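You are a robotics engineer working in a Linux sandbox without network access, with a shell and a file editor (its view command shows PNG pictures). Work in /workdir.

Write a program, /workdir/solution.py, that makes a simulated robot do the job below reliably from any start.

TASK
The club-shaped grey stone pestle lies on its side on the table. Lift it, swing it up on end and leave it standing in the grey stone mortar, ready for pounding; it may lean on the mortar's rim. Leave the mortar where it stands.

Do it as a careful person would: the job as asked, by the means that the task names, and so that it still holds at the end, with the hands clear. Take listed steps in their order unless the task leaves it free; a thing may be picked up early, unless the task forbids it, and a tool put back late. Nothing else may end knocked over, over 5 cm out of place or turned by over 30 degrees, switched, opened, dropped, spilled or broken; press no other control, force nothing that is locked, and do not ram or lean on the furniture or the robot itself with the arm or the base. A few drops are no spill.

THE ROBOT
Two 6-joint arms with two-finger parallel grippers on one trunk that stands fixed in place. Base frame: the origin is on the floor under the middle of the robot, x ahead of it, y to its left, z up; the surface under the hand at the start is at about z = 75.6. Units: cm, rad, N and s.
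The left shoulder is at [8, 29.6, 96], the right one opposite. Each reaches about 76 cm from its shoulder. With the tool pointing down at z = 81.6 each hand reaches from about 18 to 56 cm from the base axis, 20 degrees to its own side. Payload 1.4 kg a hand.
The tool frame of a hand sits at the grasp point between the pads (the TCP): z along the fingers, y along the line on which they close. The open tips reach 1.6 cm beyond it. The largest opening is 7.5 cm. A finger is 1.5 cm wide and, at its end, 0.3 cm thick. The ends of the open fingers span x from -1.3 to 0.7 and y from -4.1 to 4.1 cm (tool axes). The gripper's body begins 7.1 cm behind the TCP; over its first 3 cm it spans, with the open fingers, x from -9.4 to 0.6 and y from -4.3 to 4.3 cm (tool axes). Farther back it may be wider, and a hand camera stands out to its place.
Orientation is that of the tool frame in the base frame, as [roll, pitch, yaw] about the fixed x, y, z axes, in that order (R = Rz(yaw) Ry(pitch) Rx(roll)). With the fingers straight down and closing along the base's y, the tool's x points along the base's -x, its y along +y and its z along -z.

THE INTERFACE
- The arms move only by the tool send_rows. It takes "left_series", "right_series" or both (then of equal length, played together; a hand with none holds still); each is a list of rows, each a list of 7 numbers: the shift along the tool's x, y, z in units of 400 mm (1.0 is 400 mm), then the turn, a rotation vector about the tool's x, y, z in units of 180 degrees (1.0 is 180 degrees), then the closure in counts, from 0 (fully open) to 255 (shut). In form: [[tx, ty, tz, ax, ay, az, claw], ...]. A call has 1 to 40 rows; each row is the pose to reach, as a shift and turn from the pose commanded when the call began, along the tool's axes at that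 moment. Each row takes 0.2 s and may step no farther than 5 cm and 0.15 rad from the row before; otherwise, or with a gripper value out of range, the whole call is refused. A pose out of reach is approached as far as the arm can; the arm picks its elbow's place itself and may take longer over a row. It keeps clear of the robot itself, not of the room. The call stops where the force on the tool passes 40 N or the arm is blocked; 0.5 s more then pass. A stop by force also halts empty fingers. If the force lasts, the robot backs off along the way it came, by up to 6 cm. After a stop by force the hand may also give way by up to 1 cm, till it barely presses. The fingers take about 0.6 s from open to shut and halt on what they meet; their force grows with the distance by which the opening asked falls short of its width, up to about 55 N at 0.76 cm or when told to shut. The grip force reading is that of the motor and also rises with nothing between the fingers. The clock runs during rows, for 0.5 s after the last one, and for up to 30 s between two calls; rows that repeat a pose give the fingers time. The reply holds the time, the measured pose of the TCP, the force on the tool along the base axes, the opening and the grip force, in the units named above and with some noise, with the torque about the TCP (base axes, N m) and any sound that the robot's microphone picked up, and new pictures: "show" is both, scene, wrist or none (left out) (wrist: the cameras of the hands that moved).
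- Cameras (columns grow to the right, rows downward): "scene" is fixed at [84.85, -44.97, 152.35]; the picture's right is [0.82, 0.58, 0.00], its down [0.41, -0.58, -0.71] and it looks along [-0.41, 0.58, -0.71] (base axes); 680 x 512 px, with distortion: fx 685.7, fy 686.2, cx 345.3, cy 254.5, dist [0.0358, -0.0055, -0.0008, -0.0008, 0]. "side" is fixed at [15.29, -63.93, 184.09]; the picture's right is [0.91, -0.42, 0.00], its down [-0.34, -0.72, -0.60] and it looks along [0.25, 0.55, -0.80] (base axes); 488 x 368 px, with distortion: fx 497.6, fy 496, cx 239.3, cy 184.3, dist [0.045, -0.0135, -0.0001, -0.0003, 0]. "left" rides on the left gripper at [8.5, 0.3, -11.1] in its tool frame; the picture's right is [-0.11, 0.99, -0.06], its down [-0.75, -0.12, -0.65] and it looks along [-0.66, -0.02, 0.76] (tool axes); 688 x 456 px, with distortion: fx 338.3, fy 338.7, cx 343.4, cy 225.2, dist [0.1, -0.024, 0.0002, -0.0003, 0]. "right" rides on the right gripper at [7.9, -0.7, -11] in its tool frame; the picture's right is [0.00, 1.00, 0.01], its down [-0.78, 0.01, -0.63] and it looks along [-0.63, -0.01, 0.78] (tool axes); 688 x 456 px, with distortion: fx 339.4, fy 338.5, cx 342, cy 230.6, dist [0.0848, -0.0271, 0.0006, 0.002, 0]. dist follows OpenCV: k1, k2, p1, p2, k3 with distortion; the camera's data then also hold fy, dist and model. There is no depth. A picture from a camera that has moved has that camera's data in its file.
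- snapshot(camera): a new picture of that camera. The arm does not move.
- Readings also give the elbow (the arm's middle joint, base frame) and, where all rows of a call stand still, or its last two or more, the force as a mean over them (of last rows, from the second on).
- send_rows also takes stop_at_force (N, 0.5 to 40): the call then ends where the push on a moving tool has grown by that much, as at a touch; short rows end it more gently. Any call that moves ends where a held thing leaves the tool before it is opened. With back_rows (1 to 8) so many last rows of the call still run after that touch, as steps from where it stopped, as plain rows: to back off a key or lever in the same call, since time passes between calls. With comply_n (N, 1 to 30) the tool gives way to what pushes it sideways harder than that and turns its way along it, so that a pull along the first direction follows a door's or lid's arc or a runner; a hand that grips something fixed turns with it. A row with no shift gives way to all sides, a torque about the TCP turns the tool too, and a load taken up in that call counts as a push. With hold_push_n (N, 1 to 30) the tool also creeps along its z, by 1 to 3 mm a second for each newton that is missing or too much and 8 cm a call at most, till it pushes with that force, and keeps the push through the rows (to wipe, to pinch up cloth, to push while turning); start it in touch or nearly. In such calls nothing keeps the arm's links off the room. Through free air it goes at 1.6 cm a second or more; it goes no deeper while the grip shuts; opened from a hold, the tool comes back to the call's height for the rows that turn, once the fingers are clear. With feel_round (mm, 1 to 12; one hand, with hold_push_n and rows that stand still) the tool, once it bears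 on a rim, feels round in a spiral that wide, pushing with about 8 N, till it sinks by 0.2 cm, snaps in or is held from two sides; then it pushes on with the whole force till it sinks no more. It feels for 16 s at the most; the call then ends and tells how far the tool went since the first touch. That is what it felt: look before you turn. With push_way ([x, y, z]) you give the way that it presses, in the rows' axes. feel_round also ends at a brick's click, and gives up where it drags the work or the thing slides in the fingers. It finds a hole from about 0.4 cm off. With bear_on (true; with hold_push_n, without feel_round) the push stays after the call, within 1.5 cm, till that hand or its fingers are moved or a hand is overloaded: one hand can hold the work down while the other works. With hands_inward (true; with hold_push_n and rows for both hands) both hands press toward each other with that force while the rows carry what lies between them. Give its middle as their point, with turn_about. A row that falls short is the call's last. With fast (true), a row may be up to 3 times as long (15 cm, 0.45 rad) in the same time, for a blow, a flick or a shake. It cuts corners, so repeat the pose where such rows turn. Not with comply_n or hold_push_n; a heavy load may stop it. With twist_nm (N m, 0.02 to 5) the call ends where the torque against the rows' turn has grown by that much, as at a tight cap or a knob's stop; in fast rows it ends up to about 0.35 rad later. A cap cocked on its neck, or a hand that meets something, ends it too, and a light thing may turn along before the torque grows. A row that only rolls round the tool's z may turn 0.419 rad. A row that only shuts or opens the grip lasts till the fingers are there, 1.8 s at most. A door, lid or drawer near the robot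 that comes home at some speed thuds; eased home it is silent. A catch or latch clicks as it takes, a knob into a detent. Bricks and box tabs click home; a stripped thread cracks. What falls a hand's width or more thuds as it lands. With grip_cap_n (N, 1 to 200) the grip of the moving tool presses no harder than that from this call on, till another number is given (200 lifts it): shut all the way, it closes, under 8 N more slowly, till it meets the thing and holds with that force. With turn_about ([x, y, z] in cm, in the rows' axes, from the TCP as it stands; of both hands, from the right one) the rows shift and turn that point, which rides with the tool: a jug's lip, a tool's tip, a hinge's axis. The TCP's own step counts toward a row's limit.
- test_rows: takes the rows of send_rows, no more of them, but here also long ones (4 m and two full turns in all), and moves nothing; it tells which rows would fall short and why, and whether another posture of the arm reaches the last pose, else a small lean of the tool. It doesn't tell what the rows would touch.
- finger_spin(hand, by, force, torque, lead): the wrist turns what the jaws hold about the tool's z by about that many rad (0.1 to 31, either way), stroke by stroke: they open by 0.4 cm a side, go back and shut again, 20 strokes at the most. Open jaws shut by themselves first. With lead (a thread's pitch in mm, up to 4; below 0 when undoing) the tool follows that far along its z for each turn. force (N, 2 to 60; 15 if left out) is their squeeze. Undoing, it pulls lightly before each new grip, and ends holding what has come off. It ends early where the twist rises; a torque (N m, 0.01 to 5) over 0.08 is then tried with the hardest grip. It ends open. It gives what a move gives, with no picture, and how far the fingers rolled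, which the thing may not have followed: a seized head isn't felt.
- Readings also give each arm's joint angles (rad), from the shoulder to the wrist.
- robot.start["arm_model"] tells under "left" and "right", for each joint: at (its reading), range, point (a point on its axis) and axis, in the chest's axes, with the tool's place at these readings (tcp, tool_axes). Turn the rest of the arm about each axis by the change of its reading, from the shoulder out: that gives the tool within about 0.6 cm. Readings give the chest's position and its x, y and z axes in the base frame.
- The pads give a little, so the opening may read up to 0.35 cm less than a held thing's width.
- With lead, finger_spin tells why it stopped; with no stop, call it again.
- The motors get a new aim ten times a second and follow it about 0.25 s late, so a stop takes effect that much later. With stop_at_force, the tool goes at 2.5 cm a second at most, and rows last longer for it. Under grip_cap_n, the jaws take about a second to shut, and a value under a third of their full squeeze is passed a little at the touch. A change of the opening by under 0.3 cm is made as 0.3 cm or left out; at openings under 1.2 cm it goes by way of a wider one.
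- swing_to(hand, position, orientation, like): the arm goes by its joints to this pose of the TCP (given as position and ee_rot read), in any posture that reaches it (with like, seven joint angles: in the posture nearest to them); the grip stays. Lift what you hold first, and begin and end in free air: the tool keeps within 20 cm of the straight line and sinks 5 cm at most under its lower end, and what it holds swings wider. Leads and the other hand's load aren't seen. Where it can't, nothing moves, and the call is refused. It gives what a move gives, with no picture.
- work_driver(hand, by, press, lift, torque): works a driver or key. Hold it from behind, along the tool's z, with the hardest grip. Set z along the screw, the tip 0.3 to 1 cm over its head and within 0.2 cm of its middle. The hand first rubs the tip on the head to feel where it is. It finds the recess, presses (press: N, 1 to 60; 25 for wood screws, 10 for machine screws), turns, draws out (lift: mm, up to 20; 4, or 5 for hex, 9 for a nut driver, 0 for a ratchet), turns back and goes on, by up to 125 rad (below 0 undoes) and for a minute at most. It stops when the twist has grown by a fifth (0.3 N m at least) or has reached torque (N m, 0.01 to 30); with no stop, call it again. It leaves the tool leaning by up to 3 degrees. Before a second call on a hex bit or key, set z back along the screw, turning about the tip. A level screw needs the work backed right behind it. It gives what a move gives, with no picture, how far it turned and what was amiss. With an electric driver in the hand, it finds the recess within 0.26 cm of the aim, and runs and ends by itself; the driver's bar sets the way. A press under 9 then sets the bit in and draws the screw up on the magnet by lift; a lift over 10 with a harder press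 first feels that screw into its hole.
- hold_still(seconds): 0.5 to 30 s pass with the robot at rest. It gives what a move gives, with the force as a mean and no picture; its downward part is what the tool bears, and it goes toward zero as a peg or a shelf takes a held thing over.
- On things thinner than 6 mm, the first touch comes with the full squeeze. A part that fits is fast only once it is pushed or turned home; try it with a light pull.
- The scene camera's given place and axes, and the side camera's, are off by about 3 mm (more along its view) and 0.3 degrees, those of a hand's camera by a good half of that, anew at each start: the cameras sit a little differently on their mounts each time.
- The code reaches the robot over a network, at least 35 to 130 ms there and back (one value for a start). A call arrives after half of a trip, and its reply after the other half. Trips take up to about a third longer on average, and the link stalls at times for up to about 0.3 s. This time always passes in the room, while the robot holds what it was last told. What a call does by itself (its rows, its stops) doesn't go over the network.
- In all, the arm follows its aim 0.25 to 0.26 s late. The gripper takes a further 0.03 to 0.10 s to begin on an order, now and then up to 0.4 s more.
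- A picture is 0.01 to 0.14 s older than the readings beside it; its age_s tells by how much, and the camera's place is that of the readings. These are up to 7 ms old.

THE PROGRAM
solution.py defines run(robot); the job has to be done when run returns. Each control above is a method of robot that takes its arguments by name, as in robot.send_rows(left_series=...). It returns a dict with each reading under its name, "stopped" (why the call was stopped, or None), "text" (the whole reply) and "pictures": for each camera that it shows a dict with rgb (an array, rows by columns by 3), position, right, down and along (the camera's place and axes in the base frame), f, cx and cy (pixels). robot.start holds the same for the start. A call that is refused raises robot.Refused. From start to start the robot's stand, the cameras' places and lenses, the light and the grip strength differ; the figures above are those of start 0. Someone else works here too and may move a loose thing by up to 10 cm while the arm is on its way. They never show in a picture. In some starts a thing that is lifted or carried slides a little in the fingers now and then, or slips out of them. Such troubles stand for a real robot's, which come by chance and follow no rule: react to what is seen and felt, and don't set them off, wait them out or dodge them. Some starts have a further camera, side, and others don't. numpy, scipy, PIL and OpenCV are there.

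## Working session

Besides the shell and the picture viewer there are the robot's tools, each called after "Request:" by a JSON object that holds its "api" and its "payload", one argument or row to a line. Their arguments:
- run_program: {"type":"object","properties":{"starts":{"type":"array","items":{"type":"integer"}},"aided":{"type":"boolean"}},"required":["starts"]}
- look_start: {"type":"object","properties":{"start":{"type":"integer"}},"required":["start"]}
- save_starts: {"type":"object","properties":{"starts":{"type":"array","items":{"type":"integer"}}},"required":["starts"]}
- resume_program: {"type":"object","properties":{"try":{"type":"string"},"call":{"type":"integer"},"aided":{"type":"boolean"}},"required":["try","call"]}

Start 0 reads:
time: 0.0
left_position: [31.31, 23.95, 103.21]
left_ee_rot: [-3.133, 0.005, -3.14]
left_force: [-0.4, 0.8, 0.0]
left_wrist_torque: [-0.02, -0.03, 0.02]
left_gripper_width: 7.49
left_grasp_force: 0.0
left_joint angles: [0.197, 0.131, 0.0, 1.477, 1.529, 1.564, 0.199]
left_elbow: [11.4, 28.9, 122.19]
right_position: [39.81, -30.0, 88.44]
right_ee_rot: [-3.135, 0.005, -3.131]
right_force: [-0.6, 0.9, -0.9]
right_wrist_torque: [-0.03, 0.01, -0.01]
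right_gripper_width: 7.49
right_grasp_force: 0.2
right_joint angles: [0.005, 0.468, 0.0, 1.628, 1.042, 1.578, -0.005]
right_elbow: [19.88, -29.88, 119.6]
chest position: [0.02, -0.01, 96.0]
chest axes: [[1.0, 0.0, 0.0], [0.0, 1.0, 0.0], [0.0, 0.0, 1.0]]
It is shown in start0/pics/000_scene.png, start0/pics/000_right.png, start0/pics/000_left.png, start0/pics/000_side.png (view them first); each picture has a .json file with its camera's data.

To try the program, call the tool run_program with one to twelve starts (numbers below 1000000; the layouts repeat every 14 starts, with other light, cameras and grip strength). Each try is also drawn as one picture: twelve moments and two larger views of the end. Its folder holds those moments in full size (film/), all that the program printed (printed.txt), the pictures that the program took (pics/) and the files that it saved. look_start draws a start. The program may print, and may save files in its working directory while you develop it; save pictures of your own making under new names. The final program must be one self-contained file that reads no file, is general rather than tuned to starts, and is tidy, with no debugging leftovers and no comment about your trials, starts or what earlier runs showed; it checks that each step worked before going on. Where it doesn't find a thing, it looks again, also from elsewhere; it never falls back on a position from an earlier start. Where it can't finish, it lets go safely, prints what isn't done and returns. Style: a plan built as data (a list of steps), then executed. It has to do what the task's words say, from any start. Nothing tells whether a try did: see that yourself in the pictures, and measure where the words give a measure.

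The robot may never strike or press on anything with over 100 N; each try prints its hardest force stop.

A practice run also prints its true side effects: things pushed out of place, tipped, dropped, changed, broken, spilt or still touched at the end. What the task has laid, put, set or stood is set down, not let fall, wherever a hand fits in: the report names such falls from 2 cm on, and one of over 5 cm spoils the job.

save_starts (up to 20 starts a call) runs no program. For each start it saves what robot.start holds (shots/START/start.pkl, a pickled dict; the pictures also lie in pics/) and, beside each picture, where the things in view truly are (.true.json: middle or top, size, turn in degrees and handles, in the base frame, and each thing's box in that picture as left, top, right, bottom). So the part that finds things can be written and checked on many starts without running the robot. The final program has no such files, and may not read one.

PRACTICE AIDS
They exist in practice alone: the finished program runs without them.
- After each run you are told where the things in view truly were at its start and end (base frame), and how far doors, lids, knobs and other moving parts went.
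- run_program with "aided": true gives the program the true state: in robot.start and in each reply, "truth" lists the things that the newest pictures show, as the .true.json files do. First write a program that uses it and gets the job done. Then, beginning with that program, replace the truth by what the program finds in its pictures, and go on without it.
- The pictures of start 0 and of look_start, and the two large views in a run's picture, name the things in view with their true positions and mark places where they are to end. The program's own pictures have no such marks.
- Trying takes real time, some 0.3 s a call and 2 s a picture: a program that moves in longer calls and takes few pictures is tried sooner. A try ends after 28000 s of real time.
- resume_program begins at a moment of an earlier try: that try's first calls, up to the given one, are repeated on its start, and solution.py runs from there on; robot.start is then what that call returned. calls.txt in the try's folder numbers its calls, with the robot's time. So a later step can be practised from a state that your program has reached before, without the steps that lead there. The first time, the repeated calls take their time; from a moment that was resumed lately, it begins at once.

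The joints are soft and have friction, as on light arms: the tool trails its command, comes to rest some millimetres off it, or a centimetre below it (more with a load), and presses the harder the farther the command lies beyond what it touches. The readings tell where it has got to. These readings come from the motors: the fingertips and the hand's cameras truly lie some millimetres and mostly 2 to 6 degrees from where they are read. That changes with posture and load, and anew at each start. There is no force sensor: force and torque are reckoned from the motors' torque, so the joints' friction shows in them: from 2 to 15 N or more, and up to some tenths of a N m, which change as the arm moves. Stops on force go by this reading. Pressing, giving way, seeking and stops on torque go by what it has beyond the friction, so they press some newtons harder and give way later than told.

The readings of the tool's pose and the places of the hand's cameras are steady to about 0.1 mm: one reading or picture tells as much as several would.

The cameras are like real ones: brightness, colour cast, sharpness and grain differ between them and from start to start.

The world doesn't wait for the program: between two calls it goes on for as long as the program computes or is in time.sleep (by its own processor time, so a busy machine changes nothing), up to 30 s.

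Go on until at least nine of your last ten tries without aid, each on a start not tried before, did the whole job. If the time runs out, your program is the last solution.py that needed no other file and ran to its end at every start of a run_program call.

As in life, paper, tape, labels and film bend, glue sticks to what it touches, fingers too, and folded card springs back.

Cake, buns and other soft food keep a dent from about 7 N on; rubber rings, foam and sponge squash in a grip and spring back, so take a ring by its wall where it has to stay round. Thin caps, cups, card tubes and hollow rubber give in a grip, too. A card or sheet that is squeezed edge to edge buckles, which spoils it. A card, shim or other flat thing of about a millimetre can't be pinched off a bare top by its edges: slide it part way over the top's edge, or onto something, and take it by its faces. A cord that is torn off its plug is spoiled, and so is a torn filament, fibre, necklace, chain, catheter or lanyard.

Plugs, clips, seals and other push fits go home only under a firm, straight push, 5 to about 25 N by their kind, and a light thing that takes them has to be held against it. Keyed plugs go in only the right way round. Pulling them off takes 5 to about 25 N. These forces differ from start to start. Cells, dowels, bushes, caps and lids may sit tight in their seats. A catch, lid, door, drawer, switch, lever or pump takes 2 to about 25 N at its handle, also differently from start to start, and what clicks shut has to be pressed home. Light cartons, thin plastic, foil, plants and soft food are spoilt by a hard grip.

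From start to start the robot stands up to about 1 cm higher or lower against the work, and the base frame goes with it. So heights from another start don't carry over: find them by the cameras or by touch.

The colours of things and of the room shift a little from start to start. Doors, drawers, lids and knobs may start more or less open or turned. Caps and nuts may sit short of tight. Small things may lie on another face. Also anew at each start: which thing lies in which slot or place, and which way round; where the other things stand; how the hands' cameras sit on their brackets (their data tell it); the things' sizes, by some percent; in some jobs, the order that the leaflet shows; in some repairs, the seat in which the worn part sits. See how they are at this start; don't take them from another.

```bash
cd /workdir; ls -laR . | head -60; cat start0/pics/*.json; nproc; python3 -c "import cv2, scipy, numpy; print(cv2.__version__, scipy.__version__, numpy.__version__)"
```

```text
.:
total 16
drwxr-xr-x  4 agent agent 4096 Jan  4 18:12 .
drwxr-xr-x 22 root  root  4096 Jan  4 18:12 ..
drwxr-xr-x  2 agent agent 4096 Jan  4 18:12 pics
drwxr-xr-x  3 agent agent 4096 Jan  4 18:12 start0

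./pics:
total 8
drwxr-xr-x 2 agent agent 4096 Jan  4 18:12 .
drwxr-xr-x 4 agent agent 4096 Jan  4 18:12 ..

./start0:
total 12
drwxr-xr-x 3 agent agent 4096 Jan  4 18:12 .
drwxr-xr-x 4 agent agent 4096 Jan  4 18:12 ..
drwxr-xr-x 2 agent agent 4096 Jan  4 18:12 pics

./start0/pics:
total 1512
drwxr-xr-x 2 agent agent   4096 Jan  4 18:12 .
drwxr-xr-x 3 agent agent   4096 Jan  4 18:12 ..
-rw-r--r-- 1 agent agent    272 Jan  1  1970 000_left.json
-rw-r--r-- 1 agent agent 431460 Jan  1  1970 000_left.png
-rw-r--r-- 1 agent agent    274 Jan  1  1970 000_right.json
-rw-r--r-- 1 agent agent 381674 Jan  1  1970 000_right.png
-rw-r--r-- 1 agent agent    274 Jan  1  1970 000_scene.json
-rw-r--r-- 1 agent agent 427836 Jan  1  1970 000_scene.png
-rw-r--r-- 1 agent agent    274 Jan  1  1970 000_side.json
-rw-r--r-- 1 agent agent 271922 Jan  1  1970 000_side.png
{"position": [22.66, 24.29, 114.27], "right": [0.1046, 0.9929, 0.0584], "down": [0.7447, -0.1171, 0.6572], "along": [0.6593, -0.0253, -0.7515], "f": 338.3, "cx": 343.4, "cy": 225.2, "fy": 338.7, "dist": [0.1, -0.024, 0.0002, -0.0003, 0], "model": "radial", "age_s": 0.042}{"position": [31.82, -30.75, 99.45], "right": [-0.0149, 0.9997, -0.0157], "down": [0.7768, 0.0215, 0.6294], "along": [0.6295, -0.0029, -0.777], "f": 339.4, "cx": 342.0, "cy": 230.6, "fy": 338.5, "dist": [0.0848, -0.0271, 0.0006, 0.002, 0], "model": "radial", "age_s": 0.034}{"position": [84.85, -44.97, 152.35], "right": [0.817, 0.5766, 0.0], "down": [0.408, -0.5782, -0.7066], "along": [-0.4074, 0.5773, -0.7077], "f": 685.7, "cx": 345.3, "cy": 254.5, "fy": 686.2, "dist": [0.0358, -0.0055, -0.0008, -0.0008, 0], "model": "radial", "age_s": 0.046}{"position": [15.29, -63.93, 184.09], "right": [0.9069, -0.4213, 0.0], "down": [-0.336, -0.7233, -0.6033], "along": [0.2542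, 0.5472, -0.7975], "f": 497.6, "cx": 239.3, "cy": 184.3, "fy": 496.0, "dist": [0.045, -0.0135, -0.0001, -0.0003, 0], "model": "radial", "age_s": 0.05}2
4.12.0 1.16.1 2.3.5
```

View /workdir/start0/pics/000_scene.png

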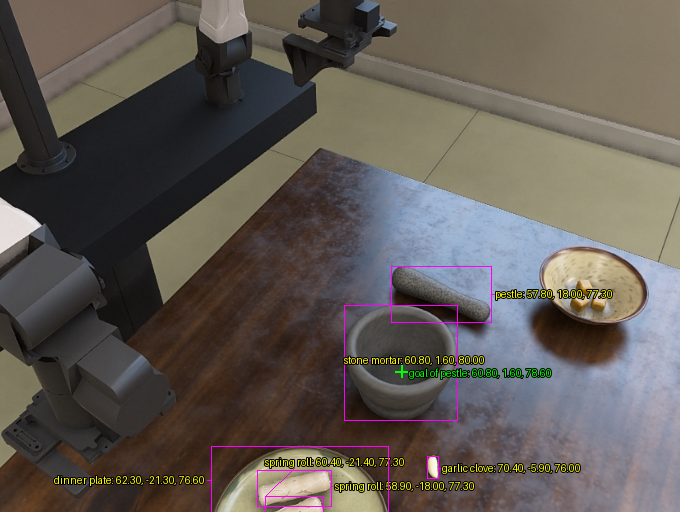

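View /workdir/start0/pics/000_right.png

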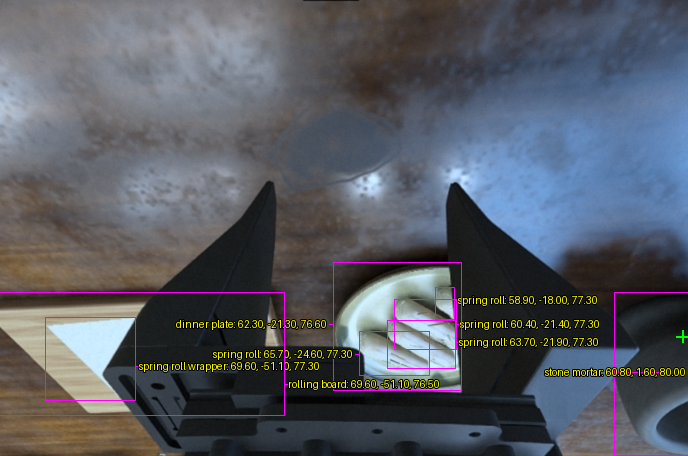

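View /workdir/start0/pics/000_left.png

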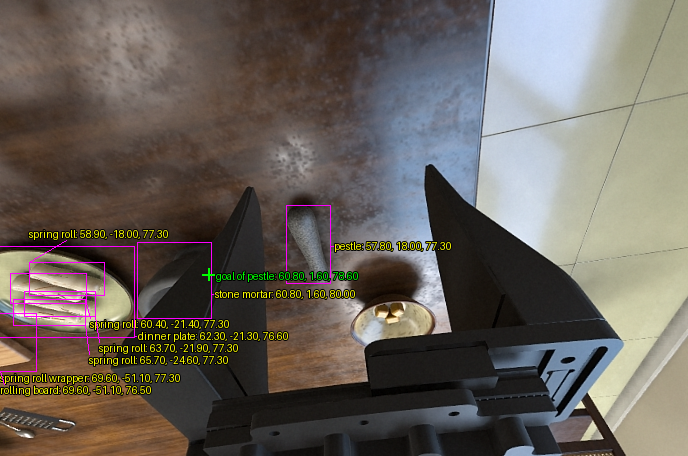

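View /workdir/start0/pics/000_side.png

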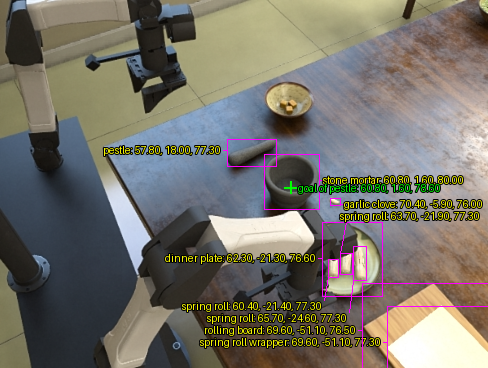

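Request:
{"api": "save_starts", "payload": {
  "starts": [0,1,2,3,4,5,6,7,8,9,10,11,12,13,14,15,16,17,18,19]
}}

```text
shots/0: start.pkl, pics/000_scene.true.json, pics/000_right.true.json, pics/000_left.true.json, pics/000_side.true.json
shots/1: start.pkl, pics/000_scene.true.json, pics/000_right.true.json, pics/000_left.true.json, pics/000_side.true.json
shots/2: start.pkl, pics/000_scene.true.json, pics/000_right.true.json, pics/000_left.true.json, pics/000_side.true.json
shots/3: start.pkl, pics/000_scene.true.json, pics/000_right.true.json, pics/000_left.true.json, pics/000_side.true.json
shots/4: start.pkl, pics/000_scene.true.json, pics/000_right.true.json, pics/000_left.true.json, pics/000_side.true.json
shots/5: start.pkl, pics/000_scene.true.json, pics/000_right.true.json, pics/000_left.true.json, pics/000_side.true.json
shots/6: start.pkl, pics/000_scene.true.json, pics/000_right.true.json, pics/000_left.true.json, pics/000_side.true.json
shots/7: start.pkl, pics/000_scene.true.json, pics/000_right.true.json, pics/000_left.true.json, pics/000_side.true.json
shots/8: start.pkl, pics/000_scene.true.json, pics/000_right.true.json, pics/000_left.true.json, pics/000_side.true.json
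shots/9: start.pkl, pics/000_scene.true.json, pics/000_right.true.json, pics/000_left.true.json, pics/000_side.true.json
shots/10: start.pkl, pics/000_scene.true.json, pics/000_right.true.json, pics/000_left.true.json, pics/000_side.true.json
shots/11: start.pkl, pics/000_scene.true.json, pics/000_right.true.json, pics/000_left.true.json, pics/000_side.true.json
shots/12: start.pkl, pics/000_scene.true.json, pics/000_right.true.json, pics/000_left.true.json, pics/000_side.true.json
shots/13: start.pkl, pics/000_scene.true.json, pics/000_right.true.json, pics/000_left.true.json, pics/000_side.true.json
shots/14: start.pkl, pics/000_scene.true.json, pics/000_right.true.json, pics/000_left.true.json, pics/000_side.true.json
shots/15: start.pkl, pics/000_scene.true.json, pics/000_right.true.json, pics/000_left.true.json, pics/000_side.true.json
shots/16: start.pkl, pics/000_scene.true.json, pics/000_right.true.json, pics/000_left.true.json, pics/000_side.true.json
shots/17: start.pkl, pics/000_scene.true.json, pics/000_right.true.json, pics/000_left.true.json, pics/000_side.true.json
shots/18: start.pkl, pics/000_scene.true.json, pics/000_right.true.json, pics/000_left.true.json, pics/000_side.true.json
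shots/19: start.pkl, pics/000_scene.true.json, pics/000_right.true.json, pics/000_left.true.json, pics/000_side.true.json
```

```bash
cd /workdir; ls shots/0/pics; cat shots/0/pics/000_scene.true.json; python3 -c "
import pickle, pprint
s=pickle.load(open('shots/0/start.pkl','rb'))
for k,v in s.items():
    if k=='pictures':
        for c,p in v.items():
            print(c,{a:(b if a!='rgb' else b.shape) for a,b in p.items()})
    else: print(k, repr(v))
"
```

```text
000_left.json
000_left.png
000_left.true.json
000_right.json
000_right.png
000_right.true.json
000_scene.json
000_scene.png
000_scene.true.json
000_side.json
000_side.png
000_side.true.json
{"time_s": 0.0, "things": [{"name": "pestle", "centre": [57.8, 18.0, 77.3], "size": [4.0, 3.8, 15.5], "yaw": -84.0, "tilt": 92, "foot_top_z": [75.1, 79.5], "box": [391, 266, 491, 322]}, {"name": "stone mortar", "centre": [60.8, 1.6, 80.0], "size": [14.0, 13.6, 8.8], "yaw": -76.0, "tilt": 0, "foot_top_z": [75.6, 84.3], "box": [344, 305, 457, 420]}, {"name": "spring roll", "centre": [60.4, -21.4, 77.3], "size": [8.2, 2.2, 2.2], "yaw": -123.0, "tilt": 0, "foot_top_z": [76.2, 78.4], "box": [265, 496, 323, 515]}, {"name": "spring roll", "centre": [58.9, -18.0, 77.3], "size": [8.2, 2.2, 2.2], "yaw": -130.0, "tilt": 0, "foot_top_z": [76.2, 78.4], "box": [257, 470, 331, 506]}, {"name": "dinner plate", "centre": [62.3, -21.3, 76.6], "size": [20.0, 20.0, 2.0], "yaw": -125.0, "tilt": 0, "foot_top_z": [75.6, 77.6], "box": [211, 446, 388, 516]}, {"name": "spring roll", "centre": [63.7, -21.9, 77.3], "size": [8.2, 2.2, 2.2], "yaw": -126.0, "tilt": 0, "foot_top_z": [76.2, 78.4]}, {"name": "spring roll", "centre": [65.7, -24.6, 77.3], "size": [8.2, 2.2, 2.2], "yaw": -119.0, "tilt": 0, "foot_top_z": [76.2, 78.4]}, {"name": "spring roll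 wrapper", "centre": [69.6, -51.1, 77.3], "corners": [[79.4, -58.1, 77.3], [76.5, -41.3, 77.3], [59.8, -44.2, 77.3], [62.7, -60.9, 77.3]], "top_z": 77.3, "own_corners": [[59.8, -44.2, 77.3], [62.7, -60.9, 77.3], [79.4, -58.1, 77.3], [76.5, -41.3, 77.3]], "lies_open": 1.0}, {"name": "rolling board", "centre": [69.6, -51.1, 76.5], "size": [28.3, 20.9, 1.7], "yaw": -84.0, "tilt": 0, "foot_top_z": [75.6, 77.3]}, {"name": "garlic clove", "centre": [70.4, -5.9, 76.0], "size": [2.9, 1.3, 1.1], "yaw": -53.0, "tilt": 21, "foot_top_z": [75.3, 76.7], "box": [427, 456, 438, 478]}]}stopped None
text 'time: 0.0\nleft_position: [31.31, 23.95, 103.21]\nleft_ee_rot: [-3.133, 0.005, -3.14]\nleft_force: [-0.4, 0.8, 0.0]\nleft_wrist_torque: [-0.02, -0.03, 0.02]\nleft_gripper_width: 7.49\nleft_grasp_force: 0.0\nleft_joint angles: [0.197, 0.131, 0.0, 1.477, 1.529, 1.564, 0.199]\nleft_elbow: [11.4, 28.9, 122.19]\nright_position: [39.81, -30.0, 88.44]\nright_ee_rot: [-3.135, 0.005, -3.131]\nright_force: [-0.6, 0.9, -0.9]\nright_wrist_torque: [-0.03, 0.01, -0.01]\nright_gripper_width: 7.49\nright_grasp_force: 0.2\nright_joint angles: [0.005, 0.468, 0.0, 1.628, 1.042, 1.578, -0.005]\nright_elbow: [19.88, -29.88, 119.6]\nchest position: [0.02, -0.01, 96.0]\nchest axes: [[1.0, 0.0, 0.0], [0.0, 1.0, 0.0], [0.0, 0.0, 1.0]]'
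time 0.0
left_position [31.31, 23.95, 103.21]
left_ee_rot [-3.133, 0.005, -3.14]
left_force [-0.4, 0.8, 0.0]
left_wrist_torque [-0.02, -0.03, 0.02]
left_gripper_width 7.49
left_grasp_force 0.0
left_joint angles [0.197, 0.131, 0.0, 1.477, 1.529, 1.564, 0.199]
left_elbow [11.4, 28.9, 122.19]
right_position [39.81, -30.0, 88.44]
right_ee_rot [-3.135, 0.005, -3.131]
right_force [-0.6, 0.9, -0.9]
right_wrist_torque [-0.03, 0.01, -0.01]
right_gripper_width 7.49
right_grasp_force 0.2
right_joint angles [0.005, 0.468, 0.0, 1.628, 1.042, 1.578, -0.005]
right_elbow [19.88, -29.88, 119.6]
chest position [0.02, -0.01, 96.0]
chest axes [[1.0, 0.0, 0.0], [0.0, 1.0, 0.0], [0.0, 0.0, 1.0]]
scene {'position': array([ 84.85, -44.97, 152.35]), 'right': array([0.817 , 0.5766, 0.    ]), 'down': array([ 0.408 , -0.5782, -0.7066]), 'along': array([-0.4074,  0.5773, -0.7077]), 'f': 685.7, 'cx': 345.3, 'cy': 254.5, 'fy': 686.2, 'dist': array([ 0.0358, -0.0055, -0.0008, -0.0008,  0.    ]), 'model': 'radial', 'age_s': 0.046, 'rgb': (512, 680, 3)}
right {'position': array([ 31.82, -30.75,  99.45]), 'right': array([-0.0149,  0.9997, -0.0157]), 'down': array([0.7768, 0.0215, 0.6294]), 'along': array([ 0.6295, -0.0029, -0.777 ]), 'f': 339.4, 'cx': 342.0, 'cy': 230.6, 'fy': 338.5, 'dist': array([ 0.0848, -0.0271,  0.0006,  0.002 ,  0.    ]), 'model': 'radial', 'age_s': 0.034, 'rgb': (456, 688, 3)}
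left {'position': array([ 22.66,  24.29, 114.27]), 'right': array([0.1046, 0.9929, 0.0584]), 'down': array([ 0.7447, -0.1171,  0.6572]), 'along': array([ 0.6593, -0.0253, -0.7515]), 'f': 338.3, 'cx': 343.4, 'cy': 225.2, 'fy': 338.7, 'dist': array([ 0.1   , -0.024 ,  0.0002, -0.0003,  0.    ]), 'model': 'radial', 'age_s': 0.042, 'rgb': (456, 688, 3)}
side {'position': array([ 15.29, -63.93, 184.09]), 'right': array([ 0.9069, -0.4213,  0.    ]), 'down': array([-0.336 , -0.7233, -0.6033]), 'along': array([ 0.2542,  0.5472, -0.7975]), 'f': 497.6, 'cx': 239.3, 'cy': 184.3, 'fy': 496.0, 'dist': array([ 0.045 , -0.0135, -0.0001, -0.0003,  0.    ]), 'model': 'radial', 'age_s': 0.05, 'rgb': (368, 488, 3)}
arm_model {'left': {'at': [0.19705, 0.13142, 0.0, 1.47602, 1.52821, 1.56364, 0.19862], 'range': [[-2.58309, 3.01942], [-1.53589, 2.05949], [0.0, 0.0], [0.03491, 3.05433], [-1.53589, 1.53589], [0.03491, 3.10669], [-2.05949, 2.05949]], 'point': [[6.0, 30.0, -4.09], [7.96, 29.61, 0.0], [7.96, 29.61, 0.0], [11.35, 28.93, 26.17], [35.58, 24.09, 31.27], [39.5, 23.32, 23.9], [35.64, 24.06, 20.34]], 'axis': [[0.0, 0.0, -1.0], [0.1957, 0.9807, 0.0], [0.0, 0.0, 0.0], [0.1957, 0.9807, 0.0], [0.1957, 0.9807, 0.0], [0.9806, -0.1957, 0.006], [-0.0045, 0.0081, 1.0]], 'slides': [False, False, False, False, False, False, False], 'tcp': [31.3, 23.95, 7.22], 'tool_axes': [[-1.0, -0.0016, -0.0045], [-0.0015, 1.0, -0.0082], [0.0045, -0.0081, -1.0]]}, 'right': {'at': [0.00436, 0.46722, 0.0, 1.62822, 1.04144, 1.57778, -0.00559], 'range': [[-2.58309, 3.01942], [-1.53589, 2.05949], [0.0, 0.0], [0.03491, 3.05433], [-1.53589, 1.53589], [0.03491, 3.10669], [-2.05949, 2.05949]], 'point': [[6.0, -30.0, -4.09], [8.0, -29.99, 0.0], [8.0, -29.99, 0.0], [19.89, -29.94, 23.57], [44.1, -29.83, 16.49], [48.09, -29.82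, 9.11], [44.15, -29.86, 5.56]], 'axis': [[0.0, 0.0, 1.0], [-0.0044, 1.0, 0.0], [0.0, 0.0, 0.0], [-0.0044, 1.0, 0.0], [-0.0044, 1.0, 0.0], [-1.0, -0.0044, -0.0048], [0.0048, -0.007, -1.0]], 'slides': [False, False, False, False, False, False, False], 'tcp': [39.82, -29.99, -7.56], 'tool_axes': [[-0.9999, -0.01, -0.0048], [-0.01, 0.9999, -0.0071], [0.0048, -0.007, -1.0]]}}
```

```bash
cd /workdir; mkdir -p dev; cat > dev/common.py <<'E'
import pickle, json, glob, numpy as np, cv2, os
def load(n):
    s=pickle.load(open(f'/workdir/shots/{n}/start.pkl','rb'))
    t={}
    for f in glob.glob(f'/workdir/shots/{n}/pics/*.true.json'):
        d=json.load(open(f))
        d=d if isinstance(d,list) else d.get('things',d)
        for o in d: t.setdefault(o['name'],o)
    return s,t
def sheet(ims,cols,size=None):
    if size: ims=[cv2.resize(i,size,interpolation=cv2.INTER_AREA) for i in ims]
    h=max(i.shape[0] for i in ims); w=max(i.shape[1] for i in ims)
    rows=(len(ims)+cols-1)//cols
    out=np.zeros((rows*h,cols*w,3),np.uint8)
    for k,i in enumerate(ims): out[k//cols*h:k//cols*h+i.shape[0],k%cols*w:k%cols*w+i.shape[1]]=i
    return out
def save(p,im): cv2.imwrite(p,im[...,::-1])
E
cd dev; python3 -c "
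from common import *
ims=[]
for n in range(20):
    s,t=load(n)
    im=np.ascontiguousarray(s['pictures']['scene']['rgb']).copy()
    cv2.putText(im,str(n),(10,40),0,1.3,(255,255,0),2)
    ims.append(im)
    print(n,list(s['pictures']),s['pictures']['scene']['position'],im.shape,s['left_position'],s['right_position'])
    for k in ('pestle','stone mortar'):
        print('    ',{a:b for a,b in t.get(k,{}).items() if a!='box'})
save('a.png',sheet(ims[:9],3,(600,450)))
save('b.png',sheet(ims[9:18],3,(600,450)))
"
```

```text
0 ['scene', 'right', 'left', 'side'] [ 84.85 -44.97 152.35] (512, 680, 3) [31.31, 23.95, 103.21] [39.81, -30.0, 88.44]
     {'name': 'pestle', 'centre': [57.8, 18.0, 77.3], 'size': [4.0, 3.8, 15.5], 'yaw': -84.0, 'tilt': 92, 'foot_top_z': [75.1, 79.5]}
     {'name': 'stone mortar', 'centre': [60.8, 1.6, 80.0], 'size': [14.0, 13.6, 8.8], 'yaw': -76.0, 'tilt': 0, 'foot_top_z': [75.6, 84.3]}
1 ['scene', 'right', 'left', 'side'] [ 67.68  45.89 159.21] (512, 680, 3) [39.72, 30.04, 88.54] [39.73, -29.96, 88.45]
     {'name': 'pestle', 'centre': [59.4, 4.9, 77.9], 'size': [4.0, 3.8, 15.5], 'yaw': -89.0, 'tilt': 92, 'foot_top_z': [75.8, 80.1]}
     {'name': 'stone mortar', 'centre': [58.9, -10.2, 80.7], 'size': [14.0, 13.6, 8.8], 'yaw': -100.0, 'tilt': 0, 'foot_top_z': [76.3, 85.0]}
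2 ['scene', 'right', 'left', 'side'] [ 27.88  41.69 164.22] (512, 680, 3) [39.74, 30.0, 88.52] [39.66, -30.31, 88.42]
     {'name': 'pestle', 'centre': [65.1, 12.3, 78.6], 'size': [4.0, 3.8, 15.5], 'yaw': -85.0, 'tilt': 92, 'foot_top_z': [76.4, 80.8]}
     {'name': 'stone mortar', 'centre': [67.6, -4.3, 81.3], 'size': [14.0, 13.6, 8.8], 'yaw': -67.0, 'tilt': 0, 'foot_top_z': [77.0, 85.7]}
3 ['scene', 'right', 'left', 'side'] [105.48  42.15 139.86] (512, 680, 3) [30.51, 29.97, 103.26] [23.64, -13.42, 103.32]
     {'name': 'pestle', 'centre': [61.2, -0.6, 77.3], 'size': [4.0, 3.8, 15.5], 'yaw': -94.0, 'tilt': 92, 'foot_top_z': [75.1, 79.5]}
     {'name': 'stone mortar', 'centre': [60.3, -17.2, 80.0], 'size': [14.0, 13.6, 8.8], 'yaw': -76.0, 'tilt': 0, 'foot_top_z': [75.6, 84.3]}
4 ['scene', 'right', 'left', 'side'] [ 81.37 -61.57 137.62] (512, 680, 3) [39.34, 29.7, 89.07] [39.69, -30.27, 88.46]
     {'name': 'pestle', 'centre': [60.3, 6.7, 78.0], 'size': [4.0, 3.8, 15.5], 'yaw': -87.0, 'tilt': 92, 'foot_top_z': [75.8, 80.2]}
     {'name': 'stone mortar', 'centre': [60.7, -8.7, 80.7], 'size': [14.0, 13.6, 8.8], 'yaw': -90.0, 'tilt': 0, 'foot_top_z': [76.3, 85.1]}
5 ['scene', 'right', 'left', 'side'] [ 19.1   65.68 190.35] (512, 680, 3) [39.96, 29.95, 88.45] [24.22, -13.14, 103.67]
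     {'name': 'pestle', 'centre': [63.0, 1.7, 77.3], 'size': [4.0, 3.8, 15.5], 'yaw': -96.0, 'tilt': 92, 'foot_top_z': [75.1, 79.5]}
     {'name': 'stone mortar', 'centre': [61.6, -12.8, 80.0], 'size': [14.0, 13.6, 8.8], 'yaw': -94.0, 'tilt': 0, 'foot_top_z': [75.6, 84.4]}
6 ['scene', 'right', 'left', 'side'] [ 44.86  45.52 157.88] (512, 680, 3) [27.52, 19.03, 103.34] [39.33, -29.99, 88.42]
     {'name': 'pestle', 'centre': [62.4, 17.7, 77.3], 'size': [4.0, 3.8, 15.5], 'yaw': -85.0, 'tilt': 92, 'foot_top_z': [75.1, 79.5]}
     {'name': 'stone mortar', 'centre': [62.8, 1.3, 80.0], 'size': [14.0, 13.6, 8.8], 'yaw': -82.0, 'tilt': 0, 'foot_top_z': [75.6, 84.4]}
7 ['scene', 'right', 'left', 'side'] [109.94  -6.88 141.47] (512, 680, 3) [29.14, 16.72, 102.88] [25.8, -9.08, 102.82]
     {'name': 'pestle', 'centre': [62.6, 10.4, 76.8], 'size': [4.0, 3.8, 15.5], 'yaw': -85.0, 'tilt': 92, 'foot_top_z': [74.6, 79.0]}
     {'name': 'stone mortar', 'centre': [64.9, -5.6, 79.5], 'size': [14.0, 13.6, 8.8], 'yaw': -78.0, 'tilt': 0, 'foot_top_z': [75.1, 83.9]}
8 ['scene', 'right', 'left', 'side'] [ 92.06 -55.78 142.55] (512, 680, 3) [39.78, 29.93, 88.55] [39.76, -30.25, 88.46]
     {'name': 'pestle', 'centre': [63.2, 17.1, 78.5], 'size': [4.0, 3.8, 15.5], 'yaw': -83.0, 'tilt': 92, 'foot_top_z': [76.3, 80.7]}
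     {'name': 'stone mortar', 'centre': [65.9, 0.1, 81.2], 'size': [14.0, 13.6, 8.8], 'yaw': -85.0, 'tilt': 0, 'foot_top_z': [76.8, 85.5]}
9 ['scene', 'right', 'left', 'side'] [ 91.48 -55.12 143.54] (512, 680, 3) [39.78, 29.89, 88.48] [39.71, -29.94, 88.41]
     {'name': 'pestle', 'centre': [63.8, 13.3, 77.9], 'size': [4.0, 3.8, 15.5], 'yaw': -86.0, 'tilt': 92, 'foot_top_z': [75.8, 80.1]}
     {'name': 'stone mortar', 'centre': [65.6, -2.2, 80.7], 'size': [14.0, 13.6, 8.8], 'yaw': -90.0, 'tilt': 0, 'foot_top_z': [76.3, 85.0]}
10 ['scene', 'right', 'left', 'side'] [  8.91  51.88 190.85] (512, 680, 3) [39.76, 29.98, 88.51] [39.9, -30.2, 88.43]
     {'name': 'pestle', 'centre': [58.4, 5.7, 78.5], 'size': [4.0, 3.8, 15.5], 'yaw': -94.0, 'tilt': 92, 'foot_top_z': [76.3, 80.7]}
     {'name': 'stone mortar', 'centre': [56.8, -9.4, 81.2], 'size': [14.0, 13.6, 8.8], 'yaw': -95.0, 'tilt': 0, 'foot_top_z': [76.8, 85.6]}
11 ['scene', 'right', 'left', 'side'] [ 21.35 -36.19 161.11] (512, 680, 3) [39.64, 30.06, 88.55] [39.87, -29.97, 88.45]
     {'name': 'pestle', 'centre': [64.3, 6.9, 78.0], 'size': [4.0, 3.8, 15.5], 'yaw': -88.0, 'tilt': 92, 'foot_top_z': [75.8, 80.2]}
     {'name': 'stone mortar', 'centre': [65.8, -8.0, 80.7], 'size': [14.0, 13.6, 8.8], 'yaw': -75.0, 'tilt': 0, 'foot_top_z': [76.3, 85.1]}
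12 ['scene', 'right', 'left', 'side'] [ 83.13  53.86 152.21] (512, 680, 3) [39.37, 30.02, 88.73] [39.33, -29.97, 88.45]
     {'name': 'pestle', 'centre': [64.0, 13.9, 77.8], 'size': [4.0, 3.8, 15.5], 'yaw': -88.0, 'tilt': 92, 'foot_top_z': [75.7, 80.0]}
     {'name': 'stone mortar', 'centre': [66.0, -2.4, 80.6], 'size': [14.0, 13.6, 8.8], 'yaw': -90.0, 'tilt': 0, 'foot_top_z': [76.2, 84.9]}
13 ['scene', 'right', 'left', 'side'] [107.     6.24 151.32] (512, 680, 3) [28.6, 17.11, 103.14] [39.58, -30.04, 88.46]
     {'name': 'pestle', 'centre': [64.9, 14.0, 77.1], 'size': [4.0, 3.8, 15.5], 'yaw': -87.0, 'tilt': 92, 'foot_top_z': [74.9, 79.3]}
     {'name': 'stone mortar', 'centre': [67.2, -1.7, 79.8], 'size': [14.0, 13.6, 8.8], 'yaw': -89.0, 'tilt': 0, 'foot_top_z': [75.4, 84.1]}
14 ['scene', 'right', 'left', 'side'] [130.3  -56.91 155.05] (512, 680, 3) [26.67, 19.94, 103.31] [39.76, -30.28, 88.46]
     {'name': 'pestle', 'centre': [57.8, 18.0, 77.3], 'size': [4.0, 3.8, 15.5], 'yaw': -84.0, 'tilt': 92, 'foot_top_z': [75.1, 79.5]}
     {'name': 'stone mortar', 'centre': [60.8, 1.6, 80.0], 'size': [14.0, 13.6, 8.8], 'yaw': -76.0, 'tilt': 0, 'foot_top_z': [75.6, 84.3]}
15 ['scene', 'right', 'left', 'side'] [ 24.13 -38.82 160.6 ] (512, 680, 3) [39.68, 30.02, 88.48] [39.74, -29.97, 88.45]
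     {'name': 'pestle', 'centre': [59.4, 4.9, 77.9], 'size': [4.0, 3.8, 15.5], 'yaw': -89.0, 'tilt': 92, 'foot_top_z': [75.8, 80.1]}
     {'name': 'stone mortar', 'centre': [58.9, -10.2, 80.7], 'size': [14.0, 13.6, 8.8], 'yaw': -100.0, 'tilt': 0, 'foot_top_z': [76.3, 85.0]}
16 ['scene', 'right', 'left', 'side'] [102.46  45.99 149.86] (512, 680, 3) [39.72, 29.98, 88.5] [39.69, -29.96, 88.43]
     {'name': 'pestle', 'centre': [65.1, 12.3, 78.6], 'size': [4.0, 3.8, 15.5], 'yaw': -85.0, 'tilt': 92, 'foot_top_z': [76.4, 80.8]}
     {'name': 'stone mortar', 'centre': [67.6, -4.3, 81.3], 'size': [14.0, 13.6, 8.8], 'yaw': -67.0, 'tilt': 0, 'foot_top_z': [77.0, 85.7]}
17 ['scene', 'right', 'left', 'side'] [104.06  42.58 141.97] (512, 680, 3) [30.49, 30.25, 103.27] [27.14, -19.16, 103.31]
     {'name': 'pestle', 'centre': [61.2, -0.5, 77.3], 'size': [4.0, 3.8, 15.5], 'yaw': -94.0, 'tilt': 92, 'foot_top_z': [75.1, 79.5]}
     {'name': 'stone mortar', 'centre': [60.3, -17.2, 80.0], 'size': [14.0, 13.6, 8.8], 'yaw': -76.0, 'tilt': 0, 'foot_top_z': [75.6, 84.3]}
18 ['scene', 'right', 'left', 'side'] [ 15.72 -54.48 191.46] (512, 680, 3) [39.25, 30.1, 89.02] [39.71, -29.96, 88.42]
     {'name': 'pestle', 'centre': [60.3, 6.7, 78.0], 'size': [4.0, 3.8, 15.5], 'yaw': -87.0, 'tilt': 92, 'foot_top_z': [75.8, 80.2]}
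     {'name': 'stone mortar', 'centre': [60.7, -8.7, 80.7], 'size': [14.0, 13.6, 8.8], 'yaw': -90.0, 'tilt': 0, 'foot_top_z': [76.3, 85.1]}
19 ['scene', 'right', 'left', 'side'] [106.65  12.78 151.15] (512, 680, 3) [31.0, 30.12, 103.27] [24.52, -12.09, 103.28]
     {'name': 'pestle', 'centre': [63.0, 1.7, 77.3], 'size': [4.0, 3.8, 15.5], 'yaw': -96.0, 'tilt': 92, 'foot_top_z': [75.1, 79.5]}
     {'name': 'stone mortar', 'centre': [61.6, -12.8, 80.0], 'size': [14.0, 13.6, 8.8], 'yaw': -94.0, 'tilt': 0, 'foot_top_z': [75.6, 84.4]}
```

View /workdir/dev/a.png

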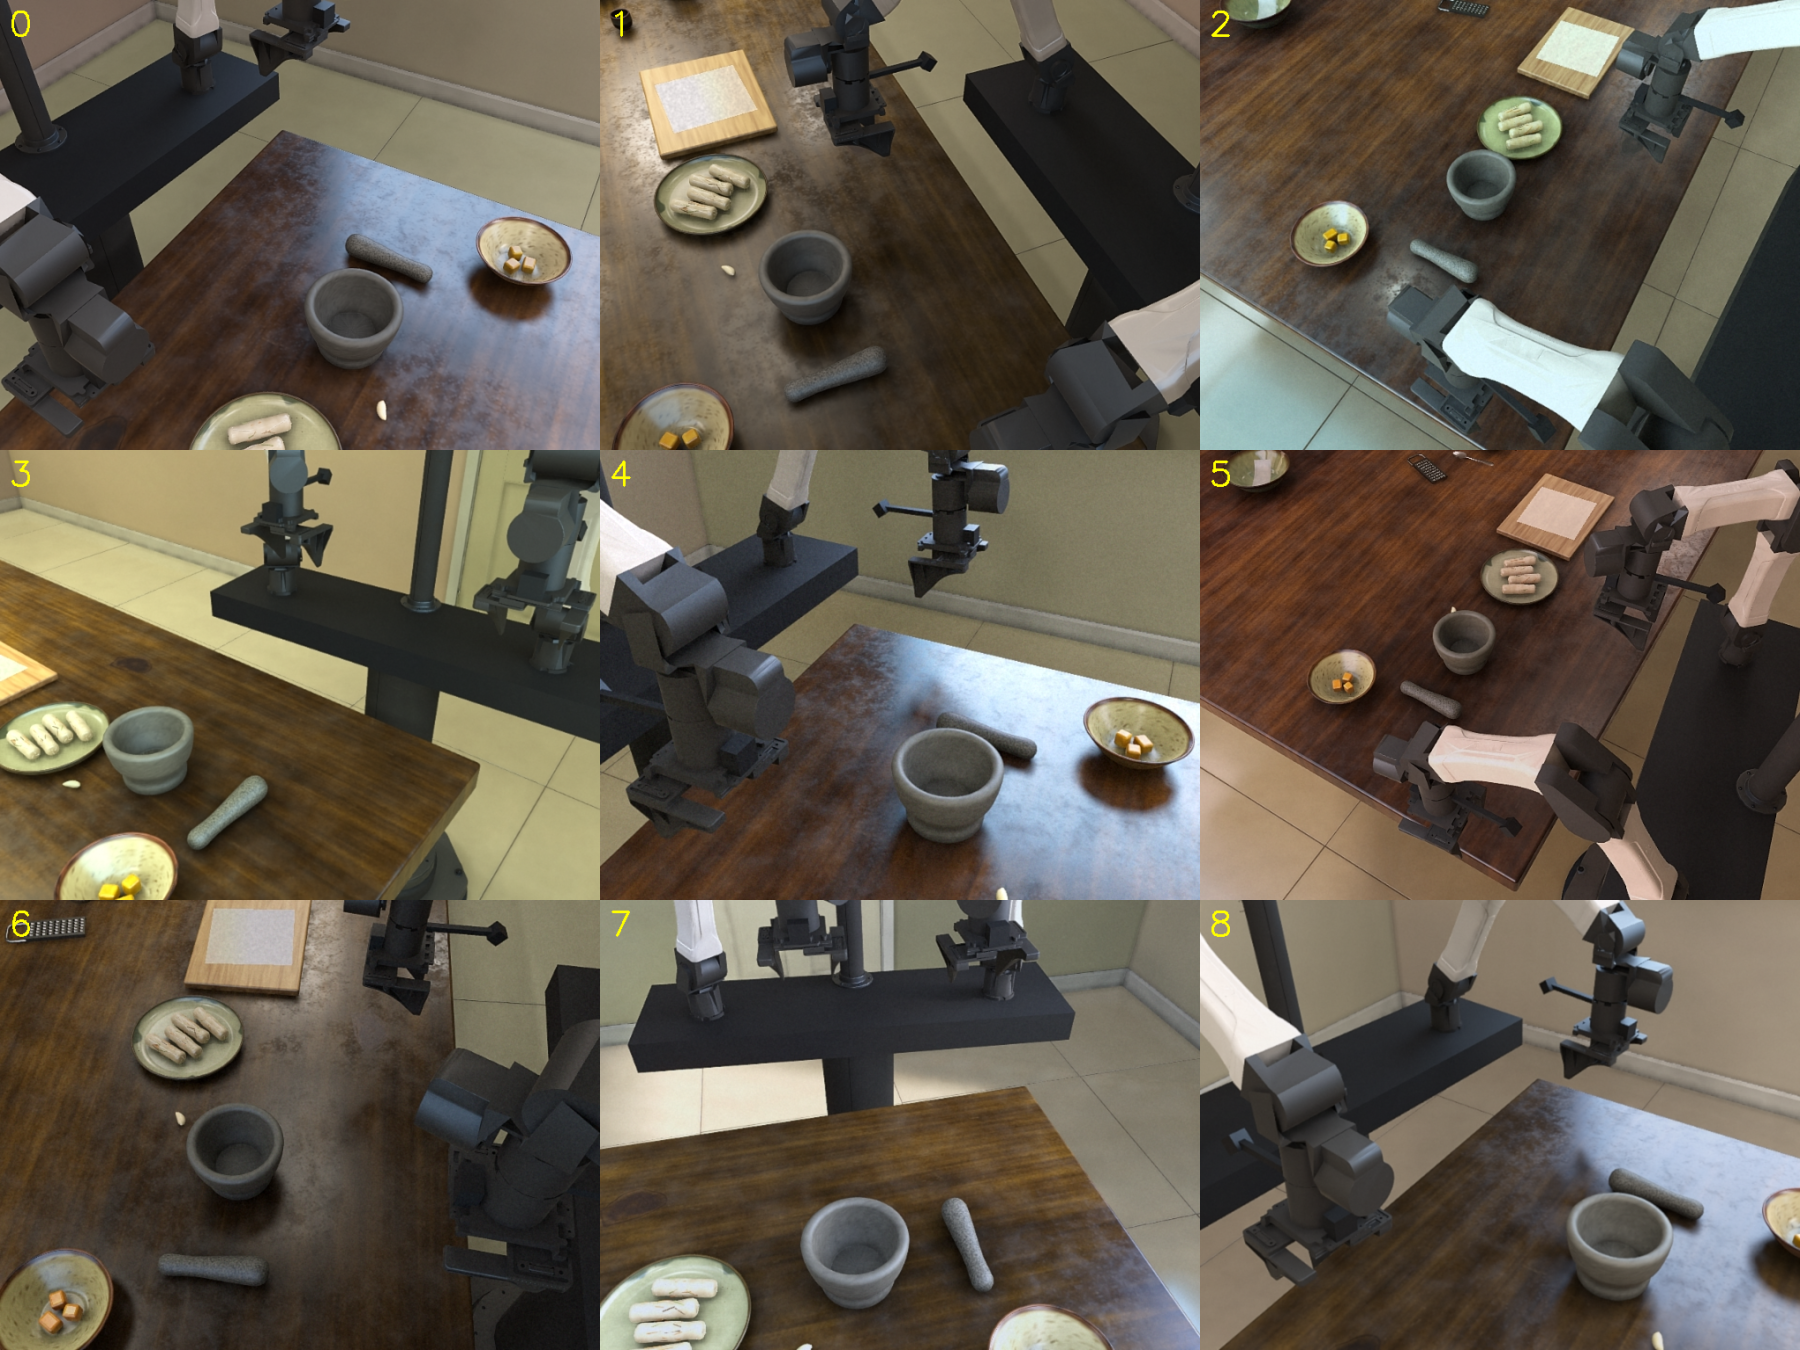

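View /workdir/dev/b.png

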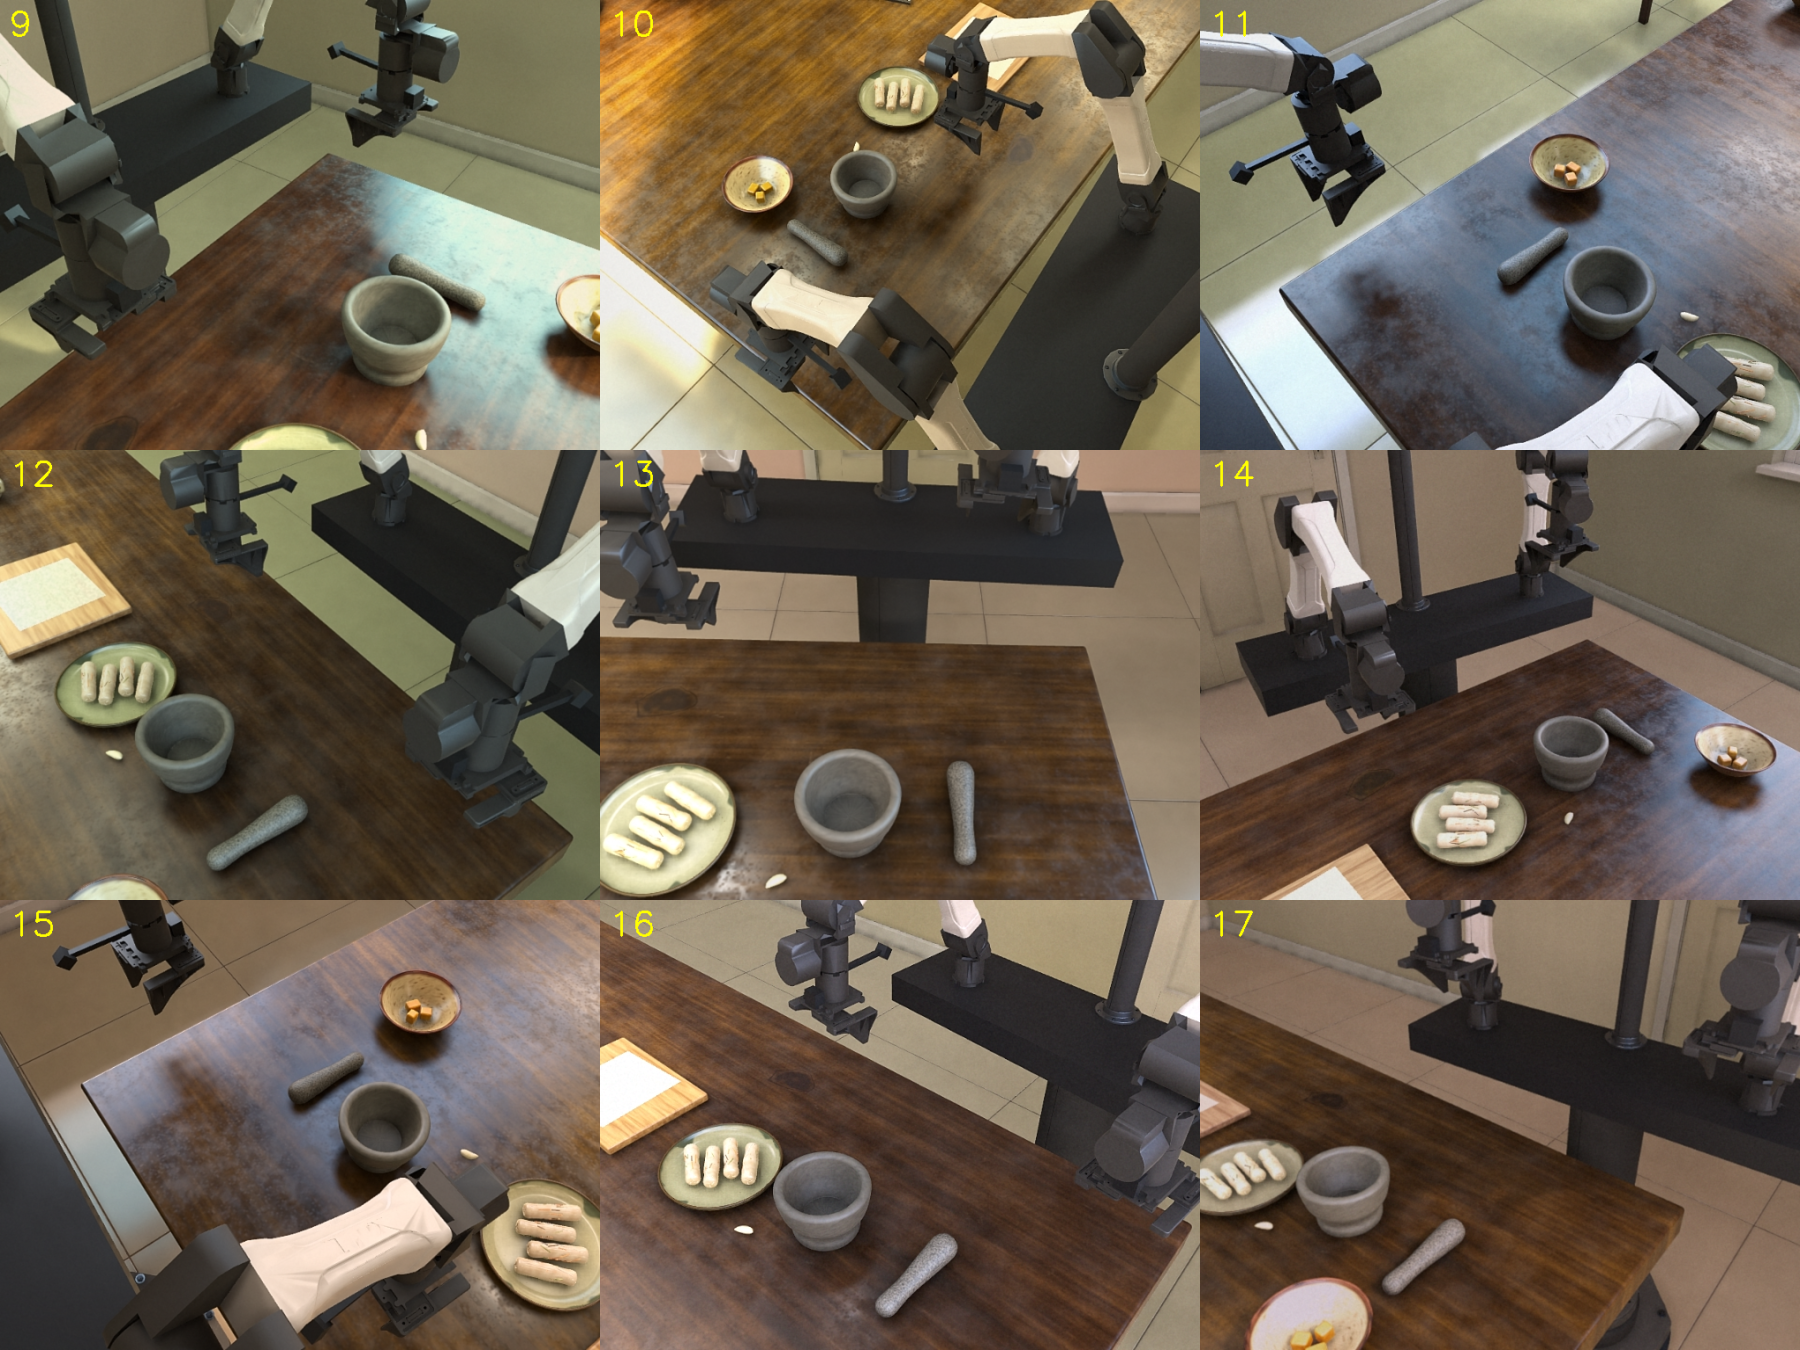

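Request:
{"api": "save_starts", "payload": {
  "starts": [20,21,22,23,24,25,26,27,1001,2002,3003,4004,50005,60006,70007,800008,900009,123456,234567,345678]
}}

```text
shots/20: start.pkl, pics/000_scene.true.json, pics/000_right.true.json, pics/000_left.true.json, pics/000_side.true.json
shots/21: start.pkl, pics/000_scene.true.json, pics/000_right.true.json, pics/000_left.true.json, pics/000_side.true.json
shots/22: start.pkl, pics/000_scene.true.json, pics/000_right.true.json, pics/000_left.true.json, pics/000_side.true.json
shots/23: start.pkl, pics/000_scene.true.json, pics/000_right.true.json, pics/000_left.true.json, pics/000_side.true.json
shots/24: start.pkl, pics/000_scene.true.json, pics/000_right.true.json, pics/000_left.true.json, pics/000_side.true.json
shots/25: start.pkl, pics/000_scene.true.json, pics/000_right.true.json, pics/000_left.true.json, pics/000_side.true.json
shots/26: start.pkl, pics/000_scene.true.json, pics/000_right.true.json, pics/000_left.true.json, pics/000_side.true.json
shots/27: start.pkl, pics/000_scene.true.json, pics/000_right.true.json, pics/000_left.true.json, pics/000_side.true.json
shots/1001: start.pkl, pics/000_scene.true.json, pics/000_right.true.json, pics/000_left.true.json, pics/000_side.true.json
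shots/2002: start.pkl, pics/000_scene.true.json, pics/000_right.true.json, pics/000_left.true.json, pics/000_side.true.json
shots/3003: start.pkl, pics/000_scene.true.json, pics/000_right.true.json, pics/000_left.true.json, pics/000_side.true.json
shots/4004: start.pkl, pics/000_scene.true.json, pics/000_right.true.json, pics/000_left.true.json, pics/000_side.true.json
shots/50005: start.pkl, pics/000_scene.true.json, pics/000_right.true.json, pics/000_left.true.json, pics/000_side.true.json
shots/60006: start.pkl, pics/000_scene.true.json, pics/000_right.true.json, pics/000_left.true.json, pics/000_side.true.json
shots/70007: start.pkl, pics/000_scene.true.json, pics/000_right.true.json, pics/000_left.true.json, pics/000_side.true.json
shots/800008: start.pkl, pics/000_scene.true.json, pics/000_right.true.json, pics/000_left.true.json, pics/000_side.true.json
shots/900009: start.pkl, pics/000_scene.true.json, pics/000_right.true.json, pics/000_left.true.json, pics/000_side.true.json
shots/123456: start.pkl, pics/000_scene.true.json, pics/000_right.true.json, pics/000_left.true.json, pics/000_side.true.json
shots/234567: start.pkl, pics/000_scene.true.json, pics/000_right.true.json, pics/000_left.true.json, pics/000_side.true.json
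shots/345678: start.pkl, pics/000_scene.true.json, pics/000_right.true.json, pics/000_left.true.json, pics/000_side.true.json
```

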